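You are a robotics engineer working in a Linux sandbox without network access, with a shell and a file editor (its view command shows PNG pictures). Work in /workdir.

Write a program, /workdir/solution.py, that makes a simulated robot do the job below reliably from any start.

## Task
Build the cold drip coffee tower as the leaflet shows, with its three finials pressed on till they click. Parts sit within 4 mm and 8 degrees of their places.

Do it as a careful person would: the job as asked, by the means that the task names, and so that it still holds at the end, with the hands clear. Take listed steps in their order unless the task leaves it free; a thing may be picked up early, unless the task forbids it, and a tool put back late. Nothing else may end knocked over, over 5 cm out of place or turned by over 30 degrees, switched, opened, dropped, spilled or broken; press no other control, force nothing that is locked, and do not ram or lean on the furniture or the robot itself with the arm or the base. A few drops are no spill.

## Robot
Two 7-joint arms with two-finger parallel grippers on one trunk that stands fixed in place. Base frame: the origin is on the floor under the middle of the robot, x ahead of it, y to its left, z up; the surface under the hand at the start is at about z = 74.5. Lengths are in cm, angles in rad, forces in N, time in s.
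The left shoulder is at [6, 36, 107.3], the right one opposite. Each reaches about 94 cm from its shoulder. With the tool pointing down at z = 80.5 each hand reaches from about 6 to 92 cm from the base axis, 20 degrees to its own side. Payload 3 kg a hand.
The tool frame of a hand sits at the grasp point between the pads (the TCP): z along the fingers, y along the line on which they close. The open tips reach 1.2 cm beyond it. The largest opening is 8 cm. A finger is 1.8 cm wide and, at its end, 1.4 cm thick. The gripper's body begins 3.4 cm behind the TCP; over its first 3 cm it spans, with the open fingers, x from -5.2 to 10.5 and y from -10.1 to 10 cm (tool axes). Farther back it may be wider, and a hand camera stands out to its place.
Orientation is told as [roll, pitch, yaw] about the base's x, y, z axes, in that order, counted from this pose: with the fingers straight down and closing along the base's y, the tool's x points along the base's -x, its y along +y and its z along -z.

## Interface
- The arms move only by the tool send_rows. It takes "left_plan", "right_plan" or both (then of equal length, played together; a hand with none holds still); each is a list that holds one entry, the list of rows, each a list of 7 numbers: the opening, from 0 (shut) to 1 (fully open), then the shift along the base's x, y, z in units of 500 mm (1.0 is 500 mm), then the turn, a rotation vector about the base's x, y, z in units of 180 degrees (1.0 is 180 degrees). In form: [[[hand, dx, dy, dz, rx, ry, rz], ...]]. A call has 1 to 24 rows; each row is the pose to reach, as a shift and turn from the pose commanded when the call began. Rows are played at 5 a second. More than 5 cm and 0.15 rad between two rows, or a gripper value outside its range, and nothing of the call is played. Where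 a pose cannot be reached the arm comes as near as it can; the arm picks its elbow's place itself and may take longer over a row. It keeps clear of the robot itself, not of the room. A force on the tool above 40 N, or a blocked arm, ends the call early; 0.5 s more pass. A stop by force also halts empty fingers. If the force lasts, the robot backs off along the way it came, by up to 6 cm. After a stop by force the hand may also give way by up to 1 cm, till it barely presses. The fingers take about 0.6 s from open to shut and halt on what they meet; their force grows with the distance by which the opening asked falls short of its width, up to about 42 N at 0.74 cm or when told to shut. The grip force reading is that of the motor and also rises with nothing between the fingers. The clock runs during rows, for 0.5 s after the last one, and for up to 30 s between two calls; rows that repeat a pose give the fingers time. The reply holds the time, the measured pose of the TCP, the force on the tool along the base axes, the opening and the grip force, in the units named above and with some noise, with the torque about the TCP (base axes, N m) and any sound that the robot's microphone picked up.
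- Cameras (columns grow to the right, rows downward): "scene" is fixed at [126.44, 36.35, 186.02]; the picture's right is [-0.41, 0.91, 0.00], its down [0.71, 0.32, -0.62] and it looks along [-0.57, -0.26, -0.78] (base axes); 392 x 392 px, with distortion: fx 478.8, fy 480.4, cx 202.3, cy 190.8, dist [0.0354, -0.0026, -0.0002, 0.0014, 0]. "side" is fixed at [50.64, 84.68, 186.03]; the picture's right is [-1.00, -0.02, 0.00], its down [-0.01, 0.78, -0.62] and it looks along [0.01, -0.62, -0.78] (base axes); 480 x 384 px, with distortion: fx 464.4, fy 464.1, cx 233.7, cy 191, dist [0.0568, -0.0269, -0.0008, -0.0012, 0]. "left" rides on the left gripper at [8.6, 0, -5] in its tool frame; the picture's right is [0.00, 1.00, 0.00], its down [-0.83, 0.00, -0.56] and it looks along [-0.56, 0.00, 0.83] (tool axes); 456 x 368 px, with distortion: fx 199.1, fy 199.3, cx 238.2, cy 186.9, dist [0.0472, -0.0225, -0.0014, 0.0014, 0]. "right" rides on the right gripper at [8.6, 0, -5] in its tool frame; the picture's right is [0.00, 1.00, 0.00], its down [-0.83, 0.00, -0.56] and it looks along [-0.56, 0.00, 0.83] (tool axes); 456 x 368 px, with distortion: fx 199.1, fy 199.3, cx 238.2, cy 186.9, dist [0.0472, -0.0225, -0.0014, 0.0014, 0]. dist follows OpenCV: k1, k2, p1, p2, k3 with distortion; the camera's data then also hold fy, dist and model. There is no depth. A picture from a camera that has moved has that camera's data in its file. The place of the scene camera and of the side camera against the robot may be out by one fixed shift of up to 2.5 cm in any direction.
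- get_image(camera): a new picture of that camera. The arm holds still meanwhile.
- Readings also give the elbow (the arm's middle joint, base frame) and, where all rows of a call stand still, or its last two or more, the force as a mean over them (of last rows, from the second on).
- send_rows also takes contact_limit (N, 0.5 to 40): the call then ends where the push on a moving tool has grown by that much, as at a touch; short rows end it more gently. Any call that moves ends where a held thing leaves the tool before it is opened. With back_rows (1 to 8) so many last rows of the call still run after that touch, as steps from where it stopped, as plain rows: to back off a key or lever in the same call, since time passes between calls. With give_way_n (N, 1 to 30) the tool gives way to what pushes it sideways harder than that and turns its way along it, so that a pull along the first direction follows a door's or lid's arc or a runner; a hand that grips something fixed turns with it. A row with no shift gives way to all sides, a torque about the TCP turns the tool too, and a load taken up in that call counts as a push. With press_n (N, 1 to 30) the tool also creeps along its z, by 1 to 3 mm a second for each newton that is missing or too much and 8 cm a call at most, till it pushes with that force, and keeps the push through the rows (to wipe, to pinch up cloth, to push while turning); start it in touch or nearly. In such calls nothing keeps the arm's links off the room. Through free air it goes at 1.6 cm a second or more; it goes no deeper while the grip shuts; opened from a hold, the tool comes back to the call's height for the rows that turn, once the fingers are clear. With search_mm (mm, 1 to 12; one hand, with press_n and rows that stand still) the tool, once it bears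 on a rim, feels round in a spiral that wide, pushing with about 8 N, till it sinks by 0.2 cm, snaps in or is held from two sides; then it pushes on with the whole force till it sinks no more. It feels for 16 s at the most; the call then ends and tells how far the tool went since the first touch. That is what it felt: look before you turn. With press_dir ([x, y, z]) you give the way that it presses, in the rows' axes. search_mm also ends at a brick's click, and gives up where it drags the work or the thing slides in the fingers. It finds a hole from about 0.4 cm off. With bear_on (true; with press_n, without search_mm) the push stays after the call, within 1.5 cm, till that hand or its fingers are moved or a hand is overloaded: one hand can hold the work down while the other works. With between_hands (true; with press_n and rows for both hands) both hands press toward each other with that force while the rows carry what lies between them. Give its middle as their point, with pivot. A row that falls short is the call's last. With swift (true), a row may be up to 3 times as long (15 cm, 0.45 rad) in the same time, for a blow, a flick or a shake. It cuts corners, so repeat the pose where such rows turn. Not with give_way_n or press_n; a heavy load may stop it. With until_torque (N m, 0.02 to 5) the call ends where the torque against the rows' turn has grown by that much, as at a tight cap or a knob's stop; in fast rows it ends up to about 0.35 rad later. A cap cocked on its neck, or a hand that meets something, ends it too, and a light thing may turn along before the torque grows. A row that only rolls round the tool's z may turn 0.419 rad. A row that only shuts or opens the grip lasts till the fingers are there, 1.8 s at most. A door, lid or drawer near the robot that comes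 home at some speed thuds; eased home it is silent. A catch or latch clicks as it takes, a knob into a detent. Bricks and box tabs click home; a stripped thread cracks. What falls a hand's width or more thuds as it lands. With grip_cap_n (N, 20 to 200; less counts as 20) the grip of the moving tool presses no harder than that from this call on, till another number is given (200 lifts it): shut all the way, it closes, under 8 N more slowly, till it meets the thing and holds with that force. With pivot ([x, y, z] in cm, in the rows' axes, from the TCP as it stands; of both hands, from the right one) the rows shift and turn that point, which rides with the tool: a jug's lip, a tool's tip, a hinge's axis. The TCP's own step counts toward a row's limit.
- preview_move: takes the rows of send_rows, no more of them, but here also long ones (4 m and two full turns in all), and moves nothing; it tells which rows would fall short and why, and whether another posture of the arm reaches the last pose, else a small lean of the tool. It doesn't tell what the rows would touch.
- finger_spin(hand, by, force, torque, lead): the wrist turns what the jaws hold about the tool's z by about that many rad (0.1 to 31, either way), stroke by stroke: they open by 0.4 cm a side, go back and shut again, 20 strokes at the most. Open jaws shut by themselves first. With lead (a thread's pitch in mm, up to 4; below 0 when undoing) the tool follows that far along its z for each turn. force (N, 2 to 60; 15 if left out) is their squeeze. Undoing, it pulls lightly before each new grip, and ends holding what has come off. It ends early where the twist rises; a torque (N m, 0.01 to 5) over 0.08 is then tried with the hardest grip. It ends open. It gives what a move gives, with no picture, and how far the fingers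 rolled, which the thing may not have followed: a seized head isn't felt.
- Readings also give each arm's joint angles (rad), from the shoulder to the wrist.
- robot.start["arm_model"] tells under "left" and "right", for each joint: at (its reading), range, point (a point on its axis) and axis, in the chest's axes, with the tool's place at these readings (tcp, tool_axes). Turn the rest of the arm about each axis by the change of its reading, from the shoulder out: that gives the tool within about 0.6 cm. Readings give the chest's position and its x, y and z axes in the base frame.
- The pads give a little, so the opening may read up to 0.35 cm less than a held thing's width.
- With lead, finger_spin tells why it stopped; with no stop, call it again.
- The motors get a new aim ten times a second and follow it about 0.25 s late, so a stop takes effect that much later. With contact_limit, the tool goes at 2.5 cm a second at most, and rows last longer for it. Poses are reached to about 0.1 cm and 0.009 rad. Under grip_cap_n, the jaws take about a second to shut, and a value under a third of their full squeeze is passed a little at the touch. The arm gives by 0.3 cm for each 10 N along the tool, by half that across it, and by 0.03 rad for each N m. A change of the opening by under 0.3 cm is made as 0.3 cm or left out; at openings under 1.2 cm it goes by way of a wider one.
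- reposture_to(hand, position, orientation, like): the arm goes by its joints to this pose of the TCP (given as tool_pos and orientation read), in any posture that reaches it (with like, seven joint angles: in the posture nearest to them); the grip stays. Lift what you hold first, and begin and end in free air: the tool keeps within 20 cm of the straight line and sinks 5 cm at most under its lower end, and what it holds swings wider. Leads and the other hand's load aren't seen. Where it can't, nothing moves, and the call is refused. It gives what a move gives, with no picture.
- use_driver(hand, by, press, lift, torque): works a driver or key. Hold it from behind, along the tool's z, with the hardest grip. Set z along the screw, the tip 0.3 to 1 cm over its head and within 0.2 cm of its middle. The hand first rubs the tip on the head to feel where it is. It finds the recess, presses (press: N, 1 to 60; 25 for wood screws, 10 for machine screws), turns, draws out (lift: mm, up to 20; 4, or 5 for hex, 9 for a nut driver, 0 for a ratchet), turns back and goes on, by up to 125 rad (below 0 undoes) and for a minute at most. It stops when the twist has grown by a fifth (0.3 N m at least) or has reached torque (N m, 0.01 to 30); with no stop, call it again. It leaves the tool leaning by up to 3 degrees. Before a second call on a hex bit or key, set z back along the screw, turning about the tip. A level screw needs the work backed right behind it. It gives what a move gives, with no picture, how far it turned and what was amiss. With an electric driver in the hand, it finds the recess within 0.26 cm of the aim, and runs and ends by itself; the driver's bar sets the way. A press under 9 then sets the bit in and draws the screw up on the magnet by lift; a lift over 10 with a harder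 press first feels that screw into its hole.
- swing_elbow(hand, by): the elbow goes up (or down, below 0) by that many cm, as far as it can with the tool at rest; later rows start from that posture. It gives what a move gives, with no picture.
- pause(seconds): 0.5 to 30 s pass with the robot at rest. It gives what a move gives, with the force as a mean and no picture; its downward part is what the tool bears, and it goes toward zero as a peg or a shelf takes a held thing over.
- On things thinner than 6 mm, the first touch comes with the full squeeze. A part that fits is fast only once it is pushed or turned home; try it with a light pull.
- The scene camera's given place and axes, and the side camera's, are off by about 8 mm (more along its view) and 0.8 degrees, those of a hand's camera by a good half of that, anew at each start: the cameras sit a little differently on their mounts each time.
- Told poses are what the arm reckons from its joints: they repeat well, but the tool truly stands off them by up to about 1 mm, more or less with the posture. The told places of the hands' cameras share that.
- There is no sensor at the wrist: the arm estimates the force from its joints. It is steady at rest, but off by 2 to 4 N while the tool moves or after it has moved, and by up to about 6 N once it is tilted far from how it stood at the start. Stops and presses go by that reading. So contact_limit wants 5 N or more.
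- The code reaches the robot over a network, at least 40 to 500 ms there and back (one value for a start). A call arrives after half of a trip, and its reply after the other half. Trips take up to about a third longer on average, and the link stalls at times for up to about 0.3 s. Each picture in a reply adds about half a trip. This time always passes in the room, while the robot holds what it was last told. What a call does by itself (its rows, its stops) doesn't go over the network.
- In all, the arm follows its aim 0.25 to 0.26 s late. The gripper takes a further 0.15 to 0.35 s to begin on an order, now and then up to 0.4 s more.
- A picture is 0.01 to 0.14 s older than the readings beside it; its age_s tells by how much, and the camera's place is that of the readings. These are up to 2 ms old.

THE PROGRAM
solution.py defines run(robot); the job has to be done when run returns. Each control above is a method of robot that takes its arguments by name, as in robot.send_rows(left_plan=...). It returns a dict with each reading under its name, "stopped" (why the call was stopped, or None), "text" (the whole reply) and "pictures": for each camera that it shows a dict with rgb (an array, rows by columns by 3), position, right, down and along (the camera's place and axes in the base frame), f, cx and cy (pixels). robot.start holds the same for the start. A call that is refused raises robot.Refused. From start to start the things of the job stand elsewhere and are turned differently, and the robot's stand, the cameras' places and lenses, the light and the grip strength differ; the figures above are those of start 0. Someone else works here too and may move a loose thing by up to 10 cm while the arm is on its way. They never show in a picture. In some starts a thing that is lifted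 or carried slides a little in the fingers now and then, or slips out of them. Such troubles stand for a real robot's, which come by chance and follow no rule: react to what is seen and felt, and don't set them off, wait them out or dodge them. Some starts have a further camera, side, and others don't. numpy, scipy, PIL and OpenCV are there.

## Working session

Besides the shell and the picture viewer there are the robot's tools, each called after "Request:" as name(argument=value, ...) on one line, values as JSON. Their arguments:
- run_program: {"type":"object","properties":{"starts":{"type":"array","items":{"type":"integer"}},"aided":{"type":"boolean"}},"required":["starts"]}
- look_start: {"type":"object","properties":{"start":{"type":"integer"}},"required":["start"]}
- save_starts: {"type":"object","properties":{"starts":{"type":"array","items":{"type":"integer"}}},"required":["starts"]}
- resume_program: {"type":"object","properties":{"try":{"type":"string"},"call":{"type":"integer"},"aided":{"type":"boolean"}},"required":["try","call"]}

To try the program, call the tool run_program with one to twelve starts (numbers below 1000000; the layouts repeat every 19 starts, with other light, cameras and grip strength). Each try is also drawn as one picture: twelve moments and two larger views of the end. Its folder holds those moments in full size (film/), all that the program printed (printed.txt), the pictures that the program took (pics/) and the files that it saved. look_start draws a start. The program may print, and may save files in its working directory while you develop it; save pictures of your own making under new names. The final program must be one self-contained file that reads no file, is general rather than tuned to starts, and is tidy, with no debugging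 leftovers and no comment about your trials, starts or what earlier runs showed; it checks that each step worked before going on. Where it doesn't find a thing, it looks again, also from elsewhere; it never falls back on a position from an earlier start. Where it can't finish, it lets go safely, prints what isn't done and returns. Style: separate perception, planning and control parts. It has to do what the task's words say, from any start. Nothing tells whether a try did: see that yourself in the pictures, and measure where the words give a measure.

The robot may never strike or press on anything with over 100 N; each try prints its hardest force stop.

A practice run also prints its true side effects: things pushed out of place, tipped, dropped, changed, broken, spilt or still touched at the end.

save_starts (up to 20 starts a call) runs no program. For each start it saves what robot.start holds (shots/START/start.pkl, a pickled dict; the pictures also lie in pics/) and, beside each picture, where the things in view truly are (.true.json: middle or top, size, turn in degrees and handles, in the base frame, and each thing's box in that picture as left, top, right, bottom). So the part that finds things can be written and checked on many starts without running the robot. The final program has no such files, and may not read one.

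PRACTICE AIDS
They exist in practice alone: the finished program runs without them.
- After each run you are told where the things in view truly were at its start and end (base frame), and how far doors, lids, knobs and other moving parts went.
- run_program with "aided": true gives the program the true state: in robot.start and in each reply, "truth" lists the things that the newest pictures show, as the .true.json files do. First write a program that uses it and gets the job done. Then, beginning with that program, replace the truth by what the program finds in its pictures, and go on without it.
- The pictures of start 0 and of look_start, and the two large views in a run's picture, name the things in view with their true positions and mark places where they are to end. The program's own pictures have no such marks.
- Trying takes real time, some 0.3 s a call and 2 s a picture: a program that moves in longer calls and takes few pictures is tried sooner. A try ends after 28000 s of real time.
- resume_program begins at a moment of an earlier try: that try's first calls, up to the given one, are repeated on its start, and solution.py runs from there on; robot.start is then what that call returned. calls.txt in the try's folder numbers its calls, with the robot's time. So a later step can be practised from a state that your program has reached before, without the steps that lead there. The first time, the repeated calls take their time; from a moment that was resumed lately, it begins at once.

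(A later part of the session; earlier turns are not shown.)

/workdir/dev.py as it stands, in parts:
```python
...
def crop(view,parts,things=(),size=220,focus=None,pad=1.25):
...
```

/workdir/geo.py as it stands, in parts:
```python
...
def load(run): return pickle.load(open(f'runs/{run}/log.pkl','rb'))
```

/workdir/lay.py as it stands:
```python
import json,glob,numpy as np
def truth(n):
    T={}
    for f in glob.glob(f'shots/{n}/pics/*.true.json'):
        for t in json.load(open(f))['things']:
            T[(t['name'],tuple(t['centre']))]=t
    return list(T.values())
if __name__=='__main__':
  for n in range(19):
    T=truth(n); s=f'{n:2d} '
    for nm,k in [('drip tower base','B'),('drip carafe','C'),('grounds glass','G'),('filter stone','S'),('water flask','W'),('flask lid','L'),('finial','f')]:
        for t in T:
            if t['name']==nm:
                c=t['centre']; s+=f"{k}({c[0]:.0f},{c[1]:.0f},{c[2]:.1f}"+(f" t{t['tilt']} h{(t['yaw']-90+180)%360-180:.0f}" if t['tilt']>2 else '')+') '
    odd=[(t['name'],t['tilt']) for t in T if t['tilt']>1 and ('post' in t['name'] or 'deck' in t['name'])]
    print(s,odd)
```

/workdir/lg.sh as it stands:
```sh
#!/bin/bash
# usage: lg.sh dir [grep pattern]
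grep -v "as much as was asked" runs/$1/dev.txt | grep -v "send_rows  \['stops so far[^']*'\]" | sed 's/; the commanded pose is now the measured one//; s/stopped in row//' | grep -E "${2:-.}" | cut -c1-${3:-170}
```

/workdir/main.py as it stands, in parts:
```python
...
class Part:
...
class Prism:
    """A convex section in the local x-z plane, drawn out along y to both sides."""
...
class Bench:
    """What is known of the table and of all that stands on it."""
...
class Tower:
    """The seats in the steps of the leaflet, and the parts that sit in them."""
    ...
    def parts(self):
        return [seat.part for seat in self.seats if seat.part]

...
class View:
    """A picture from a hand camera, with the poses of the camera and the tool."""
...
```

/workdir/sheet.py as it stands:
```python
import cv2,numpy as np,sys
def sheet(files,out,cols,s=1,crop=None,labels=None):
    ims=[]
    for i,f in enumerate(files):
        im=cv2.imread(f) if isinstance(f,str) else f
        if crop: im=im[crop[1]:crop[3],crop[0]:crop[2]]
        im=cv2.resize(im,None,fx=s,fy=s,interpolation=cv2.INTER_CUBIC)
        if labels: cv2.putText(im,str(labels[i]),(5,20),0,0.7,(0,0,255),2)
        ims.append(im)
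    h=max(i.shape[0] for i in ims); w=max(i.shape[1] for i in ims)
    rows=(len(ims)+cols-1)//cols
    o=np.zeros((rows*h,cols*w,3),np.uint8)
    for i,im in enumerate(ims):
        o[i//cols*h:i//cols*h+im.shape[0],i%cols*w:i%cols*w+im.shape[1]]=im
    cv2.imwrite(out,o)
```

```bash
cd /workdir && ./lg.sh 010_start12 | grep -v "confirm\|  gap"
```

```text
43s c34 p9 REPOSTURE left
75s c61 p18 survey 74.49308796772215 [('deck', 0.79), ('deck', 0.71), ('base', 0.66), ('short', 0.68), ('short', 0.62), ('short', 0.6), ('long ', 0.48), ('long ', 0.48), 
99s c70 p21 inspect base 3 [42.27 -4.35 76.34] err[-0.03  0.05  0.04] t0.0/0 s0.56 dyaw-0.0 moved 0.1
108s c79 p24 inspect finial 3 [ 35.91 -24.23  76.54] err[ 5.21 -0.73  1.04] t0.0/88 s0.55 moved 0.3
118s c88 p27 inspect carafe 3 [50.67 16.41 79.29] err[-0.03  0.11 -0.01] t0.0/0 s0.44 moved 0.3
118s c88 p27 PICK carafe right lean 15 slant 15
140s c106 p32   tower ['[42.27 -4.37 76.31] err[-0.03  0.03  0.01] t0.0/0 s0.56 dyaw0.1']
140s c106 p32   load [-0.05  0.03  0.07] [ 0.24  0.79 -0.08] s0.22
144s c111 p34   over [42.28 -4.4  81.58] err[-0.22  0.   -0.22] t0.0/1 s0.22 lean 16
146s c112 p34   left 0.02
151s c118 p36 SEATED carafe [42.33 -4.48 80.46] err[-0.07  0.12 -0.04] t0.0/0 s0.00 cpu 28
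158s c124 p38 inspect short post 2 [56.93 13.24 81.84] err[-0.07 -0.06  0.04] t0.0/0 s0.56 moved 0.1
158s c124 p38 PICK short post right lean 0 slant 0
184s c144 p43   tower ['[42.27 -4.29 76.29] err[-0.03  0.11 -0.01] t0.0/0 s0.56 dyaw0.2']
184s c144 p43   load [-0.2  -0.03  0.11] [ 0.24 -0.    0.  ] s0.50
187s c149 p45   over [ 42.41 -10.55  85.28] err[0.01 0.15 0.08] t0.0/0 s0.50 lean 1
189s c150 p45   left 1.27
207s c151 p45     send_rows  ['the right tool went since the first touch: [-0.06, -0.06, -0.03]'] [42.37, -10.7, 86.63] [1.8, 0.3, 5.7] 1.9
208s c152 p45   over [ 42.33 -10.63  83.06] err[-0.07  0.07 -2.14] t0.0/0 s0.50 lean 0
209s c153 p45   left -0.03
215s c159 p47 SEATED short post [ 42.41 -10.8   82.99] err[ 0.01  0.1  -0.01] t0.0/0 s0.00 cpu 32
222s c162 p47 REPOSTURE right
228s c168 p49 inspect short post 2 [57.19 17.61 81.84] err[ 0.09 -0.19  0.04] t0.0/0 s0.70 moved 0.1
228s c168 p49 PICK short post left lean 0 slant 0
251s c188 p54   tower ['[42.22 -4.8  76.37] err[ 0.02 -0.1   0.07] t0.0/0 s0.56 dyaw-0.4']
251s c188 p54   load [-0.12  0.03  0.02] [-0.04 -0.4  -0.  ] s0.71
255s c193 p56   over [47.51 -1.55 85.28] err[ 0.01 -0.25 -0.02] t0.0/1 s0.71 lean 1
258s c194 p56   left -0.01
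263s c200 p58 SEATED short post [47.54 -1.53 83.07] err[ 0.04 -0.13  0.07] t0.0/0 s0.00 cpu 36
270s c206 p60 inspect short post 2 [57.26 22.13 81.84] err[ 0.06 -0.17  0.04] t0.0/0 s0.59 moved 0.1
270s c206 p60 PICK short post left lean 0 slant 0
292s c225 p65   tower ['[42.27 -4.79 76.4 ] err[ 0.07 -0.09  0.1 ] t0.0/0 s0.56 dyaw-0.3']
292s c225 p65   load [-0.09  0.12 -0.04] [-0.23  0.28 -0.01] s0.74
295s c230 p67   over [36.73 -1.96 85.27] err[ 0.03 -0.36 -0.03] t0.0/1 s0.74 lean 1
298s c231 p67   left -0.04
304s c237 p69 SEATED short post [36.74 -1.85 83.1 ] err[ 0.04 -0.15  0.1 ] t0.0/0 s0.00 cpu 39
314s c245 p71 inspect deck 2 [ 42.94 -39.87  76.94] err[ 0.04  0.13 -0.16] t0.0/0 s0.63 dyaw0.4 moved 0.1
314s c245 p71 PICK deck right lean 0 slant 0
334s c264 p76   tower ['[47.48 -1.22 83.03] err[-0.02  0.18  0.03] t0.0/0 s0.00']
334s c264 p76   load [-0.04 -0.03 -0.01] [-1.09 -0.78  0.35] s0.46
337s c269 p78   over [42.18 -4.48 90.53] err[-0.02  0.22  0.03] t0.0/2 s0.46 dyaw0.1 lean 1
341s c270 p78   left -0.02
346s c276 p80 SEATED deck [42.22 -4.5  87.58] err[ 0.02  0.1  -0.02] t0.0/0 s0.00 dyaw0.3 cpu 41
359s c287 p83 inspect grounds glass 3 [60.42 36.58 79.89] err[ 0.02 -0.12 -0.01] t0.0/0 s0.52 moved 0.1
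359s c287 p83 PICK grounds glass left lean 0 slant 0
381s c306 p88   tower ['[42.23 -4.74 87.58] err[ 0.03 -0.14 -0.02] t0.0/0 s0.00 dyaw-0.1']
381s c306 p88   load [ 0.05  0.01 -0.07] [-0.    0.83 -0.  ] s0.53
385s c311 p90   over [42.23 -4.79 93.03] err[ 0.03 -0.19  0.03] t0.0/1 s0.53 lean 1
388s c312 p90   left 0.17
394s c318 p92 SEATED grounds glass [42.2  -4.75 89.78] err[-0.   -0.05 -0.02] t0.0/0 s0.00 cpu 45
401s c327 p95 inspect filter stone 3 [40.45 16.64 79.09] err[ 0.05 -0.16 -0.01] t0.0/0 s0.55 moved 0.1
401s c327 p95 PICK filter stone left lean 0 slant 0
424s c346 p100   tower ['[42.21 -4.78 89.89] err[ 0.01 -0.08  0.09] t0.0/0 s0.00']
424s c346 p100   load [ 0.03  0.04 -0.11] [-0.15  0.62 -0.  ] s0.60
427s c351 p102   over [42.24 -4.8  98.62] err[ 0.14 -0.2   0.12] t0.0/1 s0.60 lean 1
435s c353 p102   left 0.01
440s c359 p104 SEATED filter stone [42.37 -4.67 92.08] err[ 0.17 -0.17  0.08] t0.0/0 s0.00 cpu 48
453s c367 p106 inspect long post 2 [ 57.77 -22.16  82.44] err[-0.03  0.14  0.04] t0.0/0 s0.64 moved 0.1
453s c367 p106 PICK long post right lean 0 slant 0
476s c387 p111   tower ['[36.67 -1.62 82.91] err[-0.03  0.08 -0.09] t0.0/0 s0.00']
476s c387 p111   load [-0.03 -0.08  0.02] [ 0.51  0.35 -0.  ] s0.60
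480s c392 p113   over [36.68 -1.59 96.86] err[ 0.08  0.21 -0.14] t0.0/0 s0.60 lean 0
483s c393 p113   left 0.15
488s c399 p115 SEATED long post [36.68 -1.68 94.81] err[ 0.08  0.12 -0.09] t0.0/0 s0.00 cpu 53
496s c405 p117 inspect long post 2 [ 58.21 -26.64  82.44] err[0.01 0.16 0.04] t0.0/0 s0.63 moved 0.1
496s c405 p117 PICK long post right lean 0 slant 0
517s c423 p122   tower ['[ 42.31 -10.69  83.07] err[-0.09  0.11 -0.03] t0.0/0 s0.00']
517s c423 p122   load [-0.11  0.04  0.04] [-0.23 -0.56 -0.  ] s0.51
520s c428 p124   over [ 42.36 -10.74  97.1 ] err[ 0.06  0.06 -0.  ] t0.0/1 s0.51 lean 1
523s c429 p124   left 0.06
529s c435 p126 SEATED long post [ 42.3  -10.77  94.97] err[0.   0.13 0.07] t0.0/0 s0.00 cpu 57
535s c441 p128 inspect long post 2 [ 58.67 -31.14  82.44] err[0.07 0.06 0.04] t0.0/0 s0.68 moved 0.1
535s c441 p128 PICK long post right lean 0 slant 0
556s c460 p133   tower ['[47.45 -1.21 82.96] err[-0.05  0.19 -0.14] t0.0/0 s0.00']
556s c460 p133   load [-0.05  0.04  0.11] [-0.06  0.62 -0.  ] s0.60
559s c465 p135   over [47.55 -1.13 96.96] err[ 0.25  0.27 -0.14] t0.0/0 s0.60 lean 1
562s c466 p135   left 0.01
568s c472 p137 SEATED long post [47.48 -1.29 94.86] err[ 0.08  0.11 -0.14] t0.0/0 s0.00 cpu 60
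573s c478 p139 inspect deck 2 [40.79 29.92 76.96] err[-0.01  0.12 -0.14] t0.0/0 s0.63 dyaw-0.1 moved 0.3
573s c478 p139 PICK deck right lean 0 slant 0
593s c497 p144   tower ['[47.46 -1.21 94.79] err[ 0.06  0.19 -0.21] t0.0/0 s0.00']
593s c497 p144   load [-0.01  0.04 -0.01] [-1.4  -0.89 -0.07] s0.44
596s c502 p146   over [ 42.08  -4.5  102.91] err[-0.12  0.2   0.01] t0.0/2 s0.44 dyaw-1.0 lean 2
600s c503 p146   left 0.08
604s c509 p148 SEATED deck [ 42.14  -4.49 100.44] err[-0.06  0.11 -0.16] t0.0/0 s0.00 dyaw0.2 cpu 62
621s c521 p151 inspect finial 3 [ 30.75 -23.66  75.49] err[ 0.05 -0.16 -0.01] t90.0/88 s0.62 moved 0.4
621s c521 p151 PICK finial left lean 15 slant 75
642s c540 p156   tower ['[47.47 -1.27 95.02] err[0.07 0.13 0.02] t0.0/0 s0.00']
642s c540 p156   load [-0.17  0.04  0.  ] [-0.05 -0.11  0.06] s0.75
645s c545 p158   over [ 47.47  -1.3  103.76] err[-0.13 -0.2   0.26] t0.0/2 s0.75 lean 75
648s c546 p158   left 0.20
652s c552 p160 SEATED finial [ 47.31  -1.57 102.26] err[-0.09 -0.27  0.06] t0.0/0 s0.00 cpu 66
660s c557 p161   left 0.05
663s c558 p161     send_rows  ['heard: snap'] [47.37, -1.61, 104.32] [-0.5, 0.8, 29.8] 0.0
680s c571 p164 inspect finial 3 [ 39.84 -28.44  76.54] err[0.04 0.06 0.04] t0.0/0 s0.63 moved 0.2
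680s c571 p164 PICK finial right lean 15 slant 15
700s c590 p169   tower ['[ 42.35 -10.76  94.78] err[ 0.05  0.14 -0.12] t0.0/0 s0.00']
700s c590 p169   load [-0.11  0.01  0.02] [-0.02 -0.59 -0.  ] s0.53
703s c595 p171   over [ 42.36 -10.77 103.47] err[ 0.16  0.03 -0.03] t0.0/1 s0.53 lean 16
706s c596 p171   left 0.13
710s c602 p173 SEATED finial [ 42.28 -10.71 102.03] err[-0.02  0.09 -0.17] t0.0/0 s0.00 cpu 69
717s c607 p174   left 0.18
719s c608 p174     send_rows  ['heard: snap'] [42.45, -10.58, 104.36] [-0.1, -0.6, 29.2] 0.0
729s c618 p177 inspect finial 3 [ 35.91 -24.27  76.54] err[ -6.39 -13.37 -25.56] t0.0/0 s0.56 moved 0.0
729s c618 p177 PICK finial right lean 15 slant 15
748s c637 p182   tower ['[36.67 -1.65 94.75] err[-0.03  0.15 -0.15] t0.0/0 s0.00']
748s c637 p182   load [-0.23  0.01  0.19] [-0.03 -1.59 -0.01] s0.44
752s c642 p184   over [ 36.65  -1.65 103.42] err[-5.65  9.25  1.32] t0.0/0 s0.44 lean 17
754s c643 p184   left -0.01
760s c649 p186 SEATED finial [ 36.61  -1.68 102.  ] err[-5.69  9.22 -0.1 ] t0.0/0 s0.00 cpu 72
766s c654 p187   left 0.24
769s c655 p187     send_rows  ['heard: snap'] [36.75, -1.53, 104.28] [-0.3, -1.3, 30.9] 0.0
780s c665 p190 inspect flask 3 [ 60.25 -49.18  80.39] err[ 0.05  0.12 -0.01] t0.0/0 s0.43 moved 0.1
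780s c665 p190 PICK flask right lean 0 slant 0
785s c669 p191 MISHAP the flask has shifted
792s c679 p194 inspect flask 3 NONE 
792s c679 p194 MISHAP the flask is not where it was
803s c691 p198 search_near flask ['[ 60.98 -59.32  77.23] err[ 0.08 -0.02 -0.27] t89.2/91 s0.48']
812s c700 p201 inspect flask 3 [ 60.9  -59.06  77.49] err[-0.    0.24 -0.01] t90.0/91 s0.41 moved 0.4
812s c700 p201 PICK flask right lean 45 slant 45
824s c708 p203     preview_move  ['right hand would fall short: row 15, 16, 17, 18, 19, 20, 21 (row 15: joint 2, 7 at its end (1 is at the shoulder); short by 0.8 cm and 
824s c709 p203     preview_move  ['right hand would fall short: row 14, 15, 16, 17, 18, 19, 20, 21 (row 14: joint 2, 7 at its end (1 is at the shoulder); short by 0.8 cm 
824s c710 p203     preview_move  ['right hand would fall short: row 15, 16, 17, 18, 19, 20, 21 (row 15: joint 2, 7 at its end (1 is at the shoulder); short by 0.8 cm and 
824s c711 p203     preview_move  ['right hand would fall short: row 14, 15, 16, 17, 18, 19, 20, 21 (row 14: joint 2, 7 at its end (1 is at the shoulder); short by 1.3 cm 
824s c712 p203     preview_move  ['right hand would fall short: row 14, 15, 16, 17, 18, 19 (row 14: joint 2, 7 at its end (1 is at the shoulder); short by 1.1 cm and 1.41
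824s c712 p203 NOWAY right [ 61.3  -63.61  81.49] [ 42.24  -4.5  113.56] [-0.46 -0.54 -0.7 ] [-0.31  0.93 -0.44  1.42  0.87  1.57  0.46]
824s c713 p203     preview_move  ['right hand would fall short: row 15, 16, 17, 18, 19, 20, 21, 22 (row 15: joint 2, 7 at its end (1 is at the shoulder); short by 1.3 cm 
824s c714 p203     preview_move  ['right hand would fall short: row 15, 16, 17, 18, 19, 20, 21 (row 15: joint 2, 7 at its end (1 is at the shoulder); short by 1.1 cm and 
824s c715 p203     preview_move  ['right hand would fall short: row 15, 16, 17, 18, 19, 20, 21 (row 15: joint 2, 7 at its end (1 is at the shoulder); short by 1.0 cm and 
824s c716 p203     preview_move  ['right hand would fall short: row 15, 16, 17, 18, 19 (row 15: joint 2, 7 at its end (1 is at the shoulder); short by 0.8 cm and 1.344 ra
824s c717 p203     preview_move  ['right hand would fall short: row 16, 17, 18, 19, 20, 21, 22 (row 16: joint 2, 7 at its end (1 is at the shoulder); short by 1.2 cm and 
824s c717 p203 NOWAY right [ 61.3  -63.61  81.49] [ 42.25  -4.51 113.56] [-0.58 -0.41 -0.7 ] [-0.31  0.93 -0.44  1.42  0.87  1.57  0.46]
824s c718 p203     preview_move  ['right hand would fall short: row 16, 17, 18, 19, 20, 21, 24 (row 16: joint 2, 7 at its end (1 is at the shoulder); short by 0.9 cm and 
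824s c719 p203     preview_move  ['right hand would fall short: row 16, 17, 18, 19, 20, 21, 22, 23, 24 (row 16: joint 2, 7 at its end (1 is at the shoulder); short by 0.9
824s c720 p203     preview_move  ['right hand would fall short: row 16, 17, 18, 19, 20, 21, 22, 23, 24 (row 16: joint 2, 7 at its end (1 is at the shoulder); short by 1.1
824s c721 p203     preview_move  ['right hand would fall short: row 16, 17, 18, 19, 20, 21, 22, 23, 24 (row 16: joint 2, 7 at its end (1 is at the shoulder); short by 1.0
824s c722 p203     preview_move  ['right hand would fall short: row 16, 17, 18, 19, 20, 21, 22, 23, 24 (row 16: joint 2, 7 at its end (1 is at the shoulder); short by 1.1
824s c722 p203 NOWAY right [ 61.3  -63.61  81.49] [ 42.25  -4.52 113.56] [-0.67 -0.24 -0.7 ] [-0.31  0.93 -0.44  1.42  0.87  1.57  0.46]
824s c723 p203     preview_move  ['right hand would fall short: row 17, 18, 19, 20, 21, 22, 23, 24 (row 17: joint 2, 7 at its end (1 is at the shoulder); short by 0.9 cm 
824s c724 p203     preview_move  ['right hand would fall short: row 17, 18, 19, 20, 21, 22, 23, 24 (row 17: joint 2, 7 at its end (1 is at the shoulder); short by 1.1 cm 
824s c725 p203     preview_move  ['right hand would fall short: row 16, 17, 18, 19, 20, 21, 22, 23, 24 (row 16: joint 2, 7 at its end (1 is at the shoulder); short by 0.9
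824s c726 p203     preview_move  ['right hand would fall short: row 16, 17, 18, 19, 20, 21, 22, 23, 24 (row 16: joint 2, 7 at its end (1 is at the shoulder); short by 1.2
824s c727 p203     preview_move  ['right hand would fall short: row 17, 18, 19, 20, 21, 22, 23, 24 (row 17: joint 2, 7 at its end (1 is at the shoulder); short by 0.9 cm 
824s c727 p203 NOWAY right [ 61.3  -63.61  81.49] [ 42.26  -4.53 113.56] [-0.71 -0.06 -0.7 ] [-0.31  0.93 -0.44  1.42  0.87  1.57  0.46]
824s c728 p203     preview_move  ['right hand would fall short: row 18, 19, 20, 21, 22, 23, 24 (row 18: joint 2, 7 at its end (1 is at the shoulder); short by 1.2 cm and 
824s c729 p203     preview_move  ['right hand would fall short: row 17, 18, 19, 20, 21, 22, 23, 24 (row 17: joint 2, 7 at its end (1 is at the shoulder); short by 1.1 cm 
824s c730 p203     preview_move  ['right hand would fall short: row 17, 18, 19, 20, 21, 22, 23, 24 (row 17: joint 2, 7 at its end (1 is at the shoulder); short by 0.9 cm 
824s c731 p203     preview_move  ['right hand would fall short: row 17, 18, 19, 20, 21, 22, 23, 24 (row 17: joint 2, 7 at its end (1 is at the shoulder); short by 1.1 cm 
824s c732 p203     preview_move  ['right hand would fall short: row 18, 19, 20, 21, 22, 23, 24 (row 18: joint 2, 7 at its end (1 is at the shoulder); short by 1.1 cm and 
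824s c732 p203 NOWAY right [ 61.3  -63.61  81.49] [ 42.26  -4.54 113.56] [-0.7   0.12 -0.7 ] [-0.31  0.93 -0.44  1.42  0.87  1.57  0.46]
824s c733 p203     preview_move  ['right hand would fall short: row 18, 19, 20, 21, 22, 23, 24 (row 18: joint 2, 7 at its end (1 is at the shoulder); short by 1.1 cm and 
824s c734 p203     preview_move  ['right hand would fall short: row 18, 19, 20, 21, 22, 23, 24 (row 18: joint 2, 7 at its end (1 is at the shoulder); short by 1.4 cm and 
824s c735 p203     preview_move  ['right hand would fall short: row 18, 19, 20, 21, 22, 23, 24 (row 18: joint 7 at its end (1 is at the shoulder); short by 0.6 cm and 1.7
824s c736 p203     preview_move  ['right hand would fall short: row 17, 18, 19, 20, 21, 22, 23, 24 (row 17: joint 7 at its end (1 is at the shoulder); short by 1.4 cm and
824s c737 p203     preview_move  ['right hand would fall short: row 19, 20, 21, 22, 23, 24 (row 19: joint 2, 7 at its end (1 is at the shoulder); short by 1.2 cm and 1.72
824s c737 p203 NOWAY right [ 61.3  -63.61  81.49] [ 42.25  -4.56 113.56] [-0.64  0.3  -0.7 ] [-0.31  0.93 -0.44  1.42  0.87  1.57  0.46]
824s c737 p203 MISHAP the right arm finds no way to carry the flask
831s c740 p204   load [-0.03 -0.05  0.13] [ 0.08 -0.45 -0.08] s0.40
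835s c745 p206   over [ 58.05 -55.98  78.67] err[-0.05  0.12 -0.13] t90.0/91 s0.40 lean 46
837s c746 p206   left -0.01
840s c748 p206     send_rows  ['right hand out of reach, approached as far as the arm can: row 7 (row 7: the arm is stretched; short by 0.8 cm and 0.0 rad)'] [66.17, -56.
840s c748 p206 PUTBY flask [ 58.06 -56.05  77.48] [ 1. -0.  0.]
848s c757 p209 inspect flask 3 [ 58.14 -55.91  77.49] err[ 0.04  0.09 -0.01] t90.0/90 s0.49 moved 0.2
848s c757 p209 PICK flask right lean 45 slant 45
872s c775 p214   tower ['[ 42.17  -4.58 100.48] err[ 0.07  0.12 -0.12] t0.0/0 s0.00 dyaw1.2']
872s c775 p214   load [0.1  0.04 0.01] [-0.03  0.52  0.02] s0.39
875s c780 p216   over [ 42.14  -4.61 107.53] err[-0.16 -0.01 -0.17] t0.0/0 s0.39 lean 45
880s c781 p216   left 0.07
886s c787 p218 SEATED flask [ 42.4   -4.65 102.79] err[ 0.1   0.05 -0.11] t0.0/0 s0.00 cpu 83
895s c795 p220     send_rows  ['the right forearm leant on something, up to 5 N'] [55.18, -22.18, 82.22] [0.4, 1.8, 0.7] 7.94
895s c796 p221 inspect lid 3 [ 49.54 -25.47  76.99] err[-0.06  0.13 -0.01] t0.0/0 s0.51 moved 0.3
895s c796 p221 PICK lid right lean 0 slant 0
916s c815 p226   tower ['[ 42.35  -4.81 102.59] err[-0.05  0.09 -0.31] t0.0/0 s0.00']
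916s c815 p226   load [-0.2   0.03  0.08] [-0.07 -2.96  0.  ] s0.38
919s c820 p228   over [ 42.39  -4.89 110.68] err[ 0.19  0.11 -0.12] t0.0/3 s0.38 lean 3
922s c821 p228   left 0.25
926s c827 p230 SEATED lid [ 42.41  -4.85 109.19] err[ 0.01  0.15 -0.31] t0.0/0 s0.00 cpu 86
931s c829 p230 END cpu 86
```

```bash
cd /workdir && cat > rp.py <<'E'
from dev import *
import glob,functools
class Run:
    def __init__(s,d):
        s.d='runs/'+d; s.L=pickle.load(open(s.d+'/log.pkl','rb')); s.V=[l for l in s.L if l['ev']=='view']; s.E=[l for l in s.L if l['ev']!='view']
        s.F=sorted([f for f in glob.glob(s.d+'/pics/*.png') if not os.path.basename(f).startswith('000')],key=lambda f:int(os.path.basename(f).split('_')[0]))
        assert len(s.F)==len(s.V),(len(s.F),len(s.V))
    def view(s,n):
        l=s.V[n]; v=m.View(dict(l['pic'],rgb=np.ascontiguousarray(cv2.imread(s.F[n])[...,::-1])),l['mount'],l['gap'],part(l['load'])); v.n=n; v.truth=l['truth']; v.side=l['side']; return v
    def views(s,e): return [s.view(n) for n in e['views']]
    def bench(s,e):
        B=m.Bench(e['height'],e['outline']); B.mats=[m.Prism(*x) for x in e['mats']]; B.parts=[part(p) for p in e['parts']]
        B.fixtures=[part(x) if isinstance(x[0],str) else m.Prism(*x) for x in e['fix']]; B.bare=s.E[0]['bare']; return B
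    def tower(s,e,B):
        T=m.Tower(B.parts[e['seats'][0]])
        for seat,i in zip(T.seats,e['seats']): seat.part=None if i is None else B.parts[i]
        return T
    def events(s,ev,kind=None):
        return [e for e in s.E if e['ev']==ev and (kind is None or (e['load'] if ev=='load' else e['parts'][e['part']])[0]==kind)]
def part(p): return p and m.Part(getattr(m,p[0]),p[1].copy(),p[2])
E
python - <<'E'
from rp import *
R=Run('010_start4');ims=[]
for e in R.events('inspect','FINIAL')[:4]:
    B=R.bench(e);p=B.parts[e['part']]
    for v in R.views(e): ims.append(crop(v,[],focus=p,size=200,pad=1.6))
R=Run('010_start12')
for e in R.events('inspect','FINIAL')[:4]:
    B=R.bench(e);p=B.parts[e['part']]
    for v in R.views(e): ims.append(crop(v,[],focus=p,size=200,pad=1.6))
sheet(ims,'v/a.png',6)
sheet([R.F[i] for i in (188,189,190,191,192,193)],'v/b.png',3)
E
```

```text
(no output)
```

```bash
cd /workdir && ls && wc -l src/*.py
```

```text
__pycache__
ba.py
cache
cam.py
dev.py
devtail.py
explib.py
geo.py
lay.py
lg.sh
main.py
mk.py
mounts.pkl
o1.txt
o2.txt
ph.py
pics
prof.py
rp.py
runs
sheet.py
shots
show.py
solution.py
src
src_old
start0
t1.py
t10.py
t11.py
t12.py
t13.py
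t14.py
t15.py
t16.py
t17.py
t2.py
t3.py
t4.py
t5.py
t6.py
t7.py
t8.py
t9.py
up.py
v
    93 src/a_head.py
   256 src/b_kit.py
   155 src/c_cam.py
   150 src/d_fit.py
   111 src/e_col.py
   282 src/f_find.py
    88 src/g_track.py
    92 src/h_kin.py
   147 src/i_clear.py
   178 src/j_plan.py
    91 src/k_arm.py
   425 src/l_build.py
  2068 total
```

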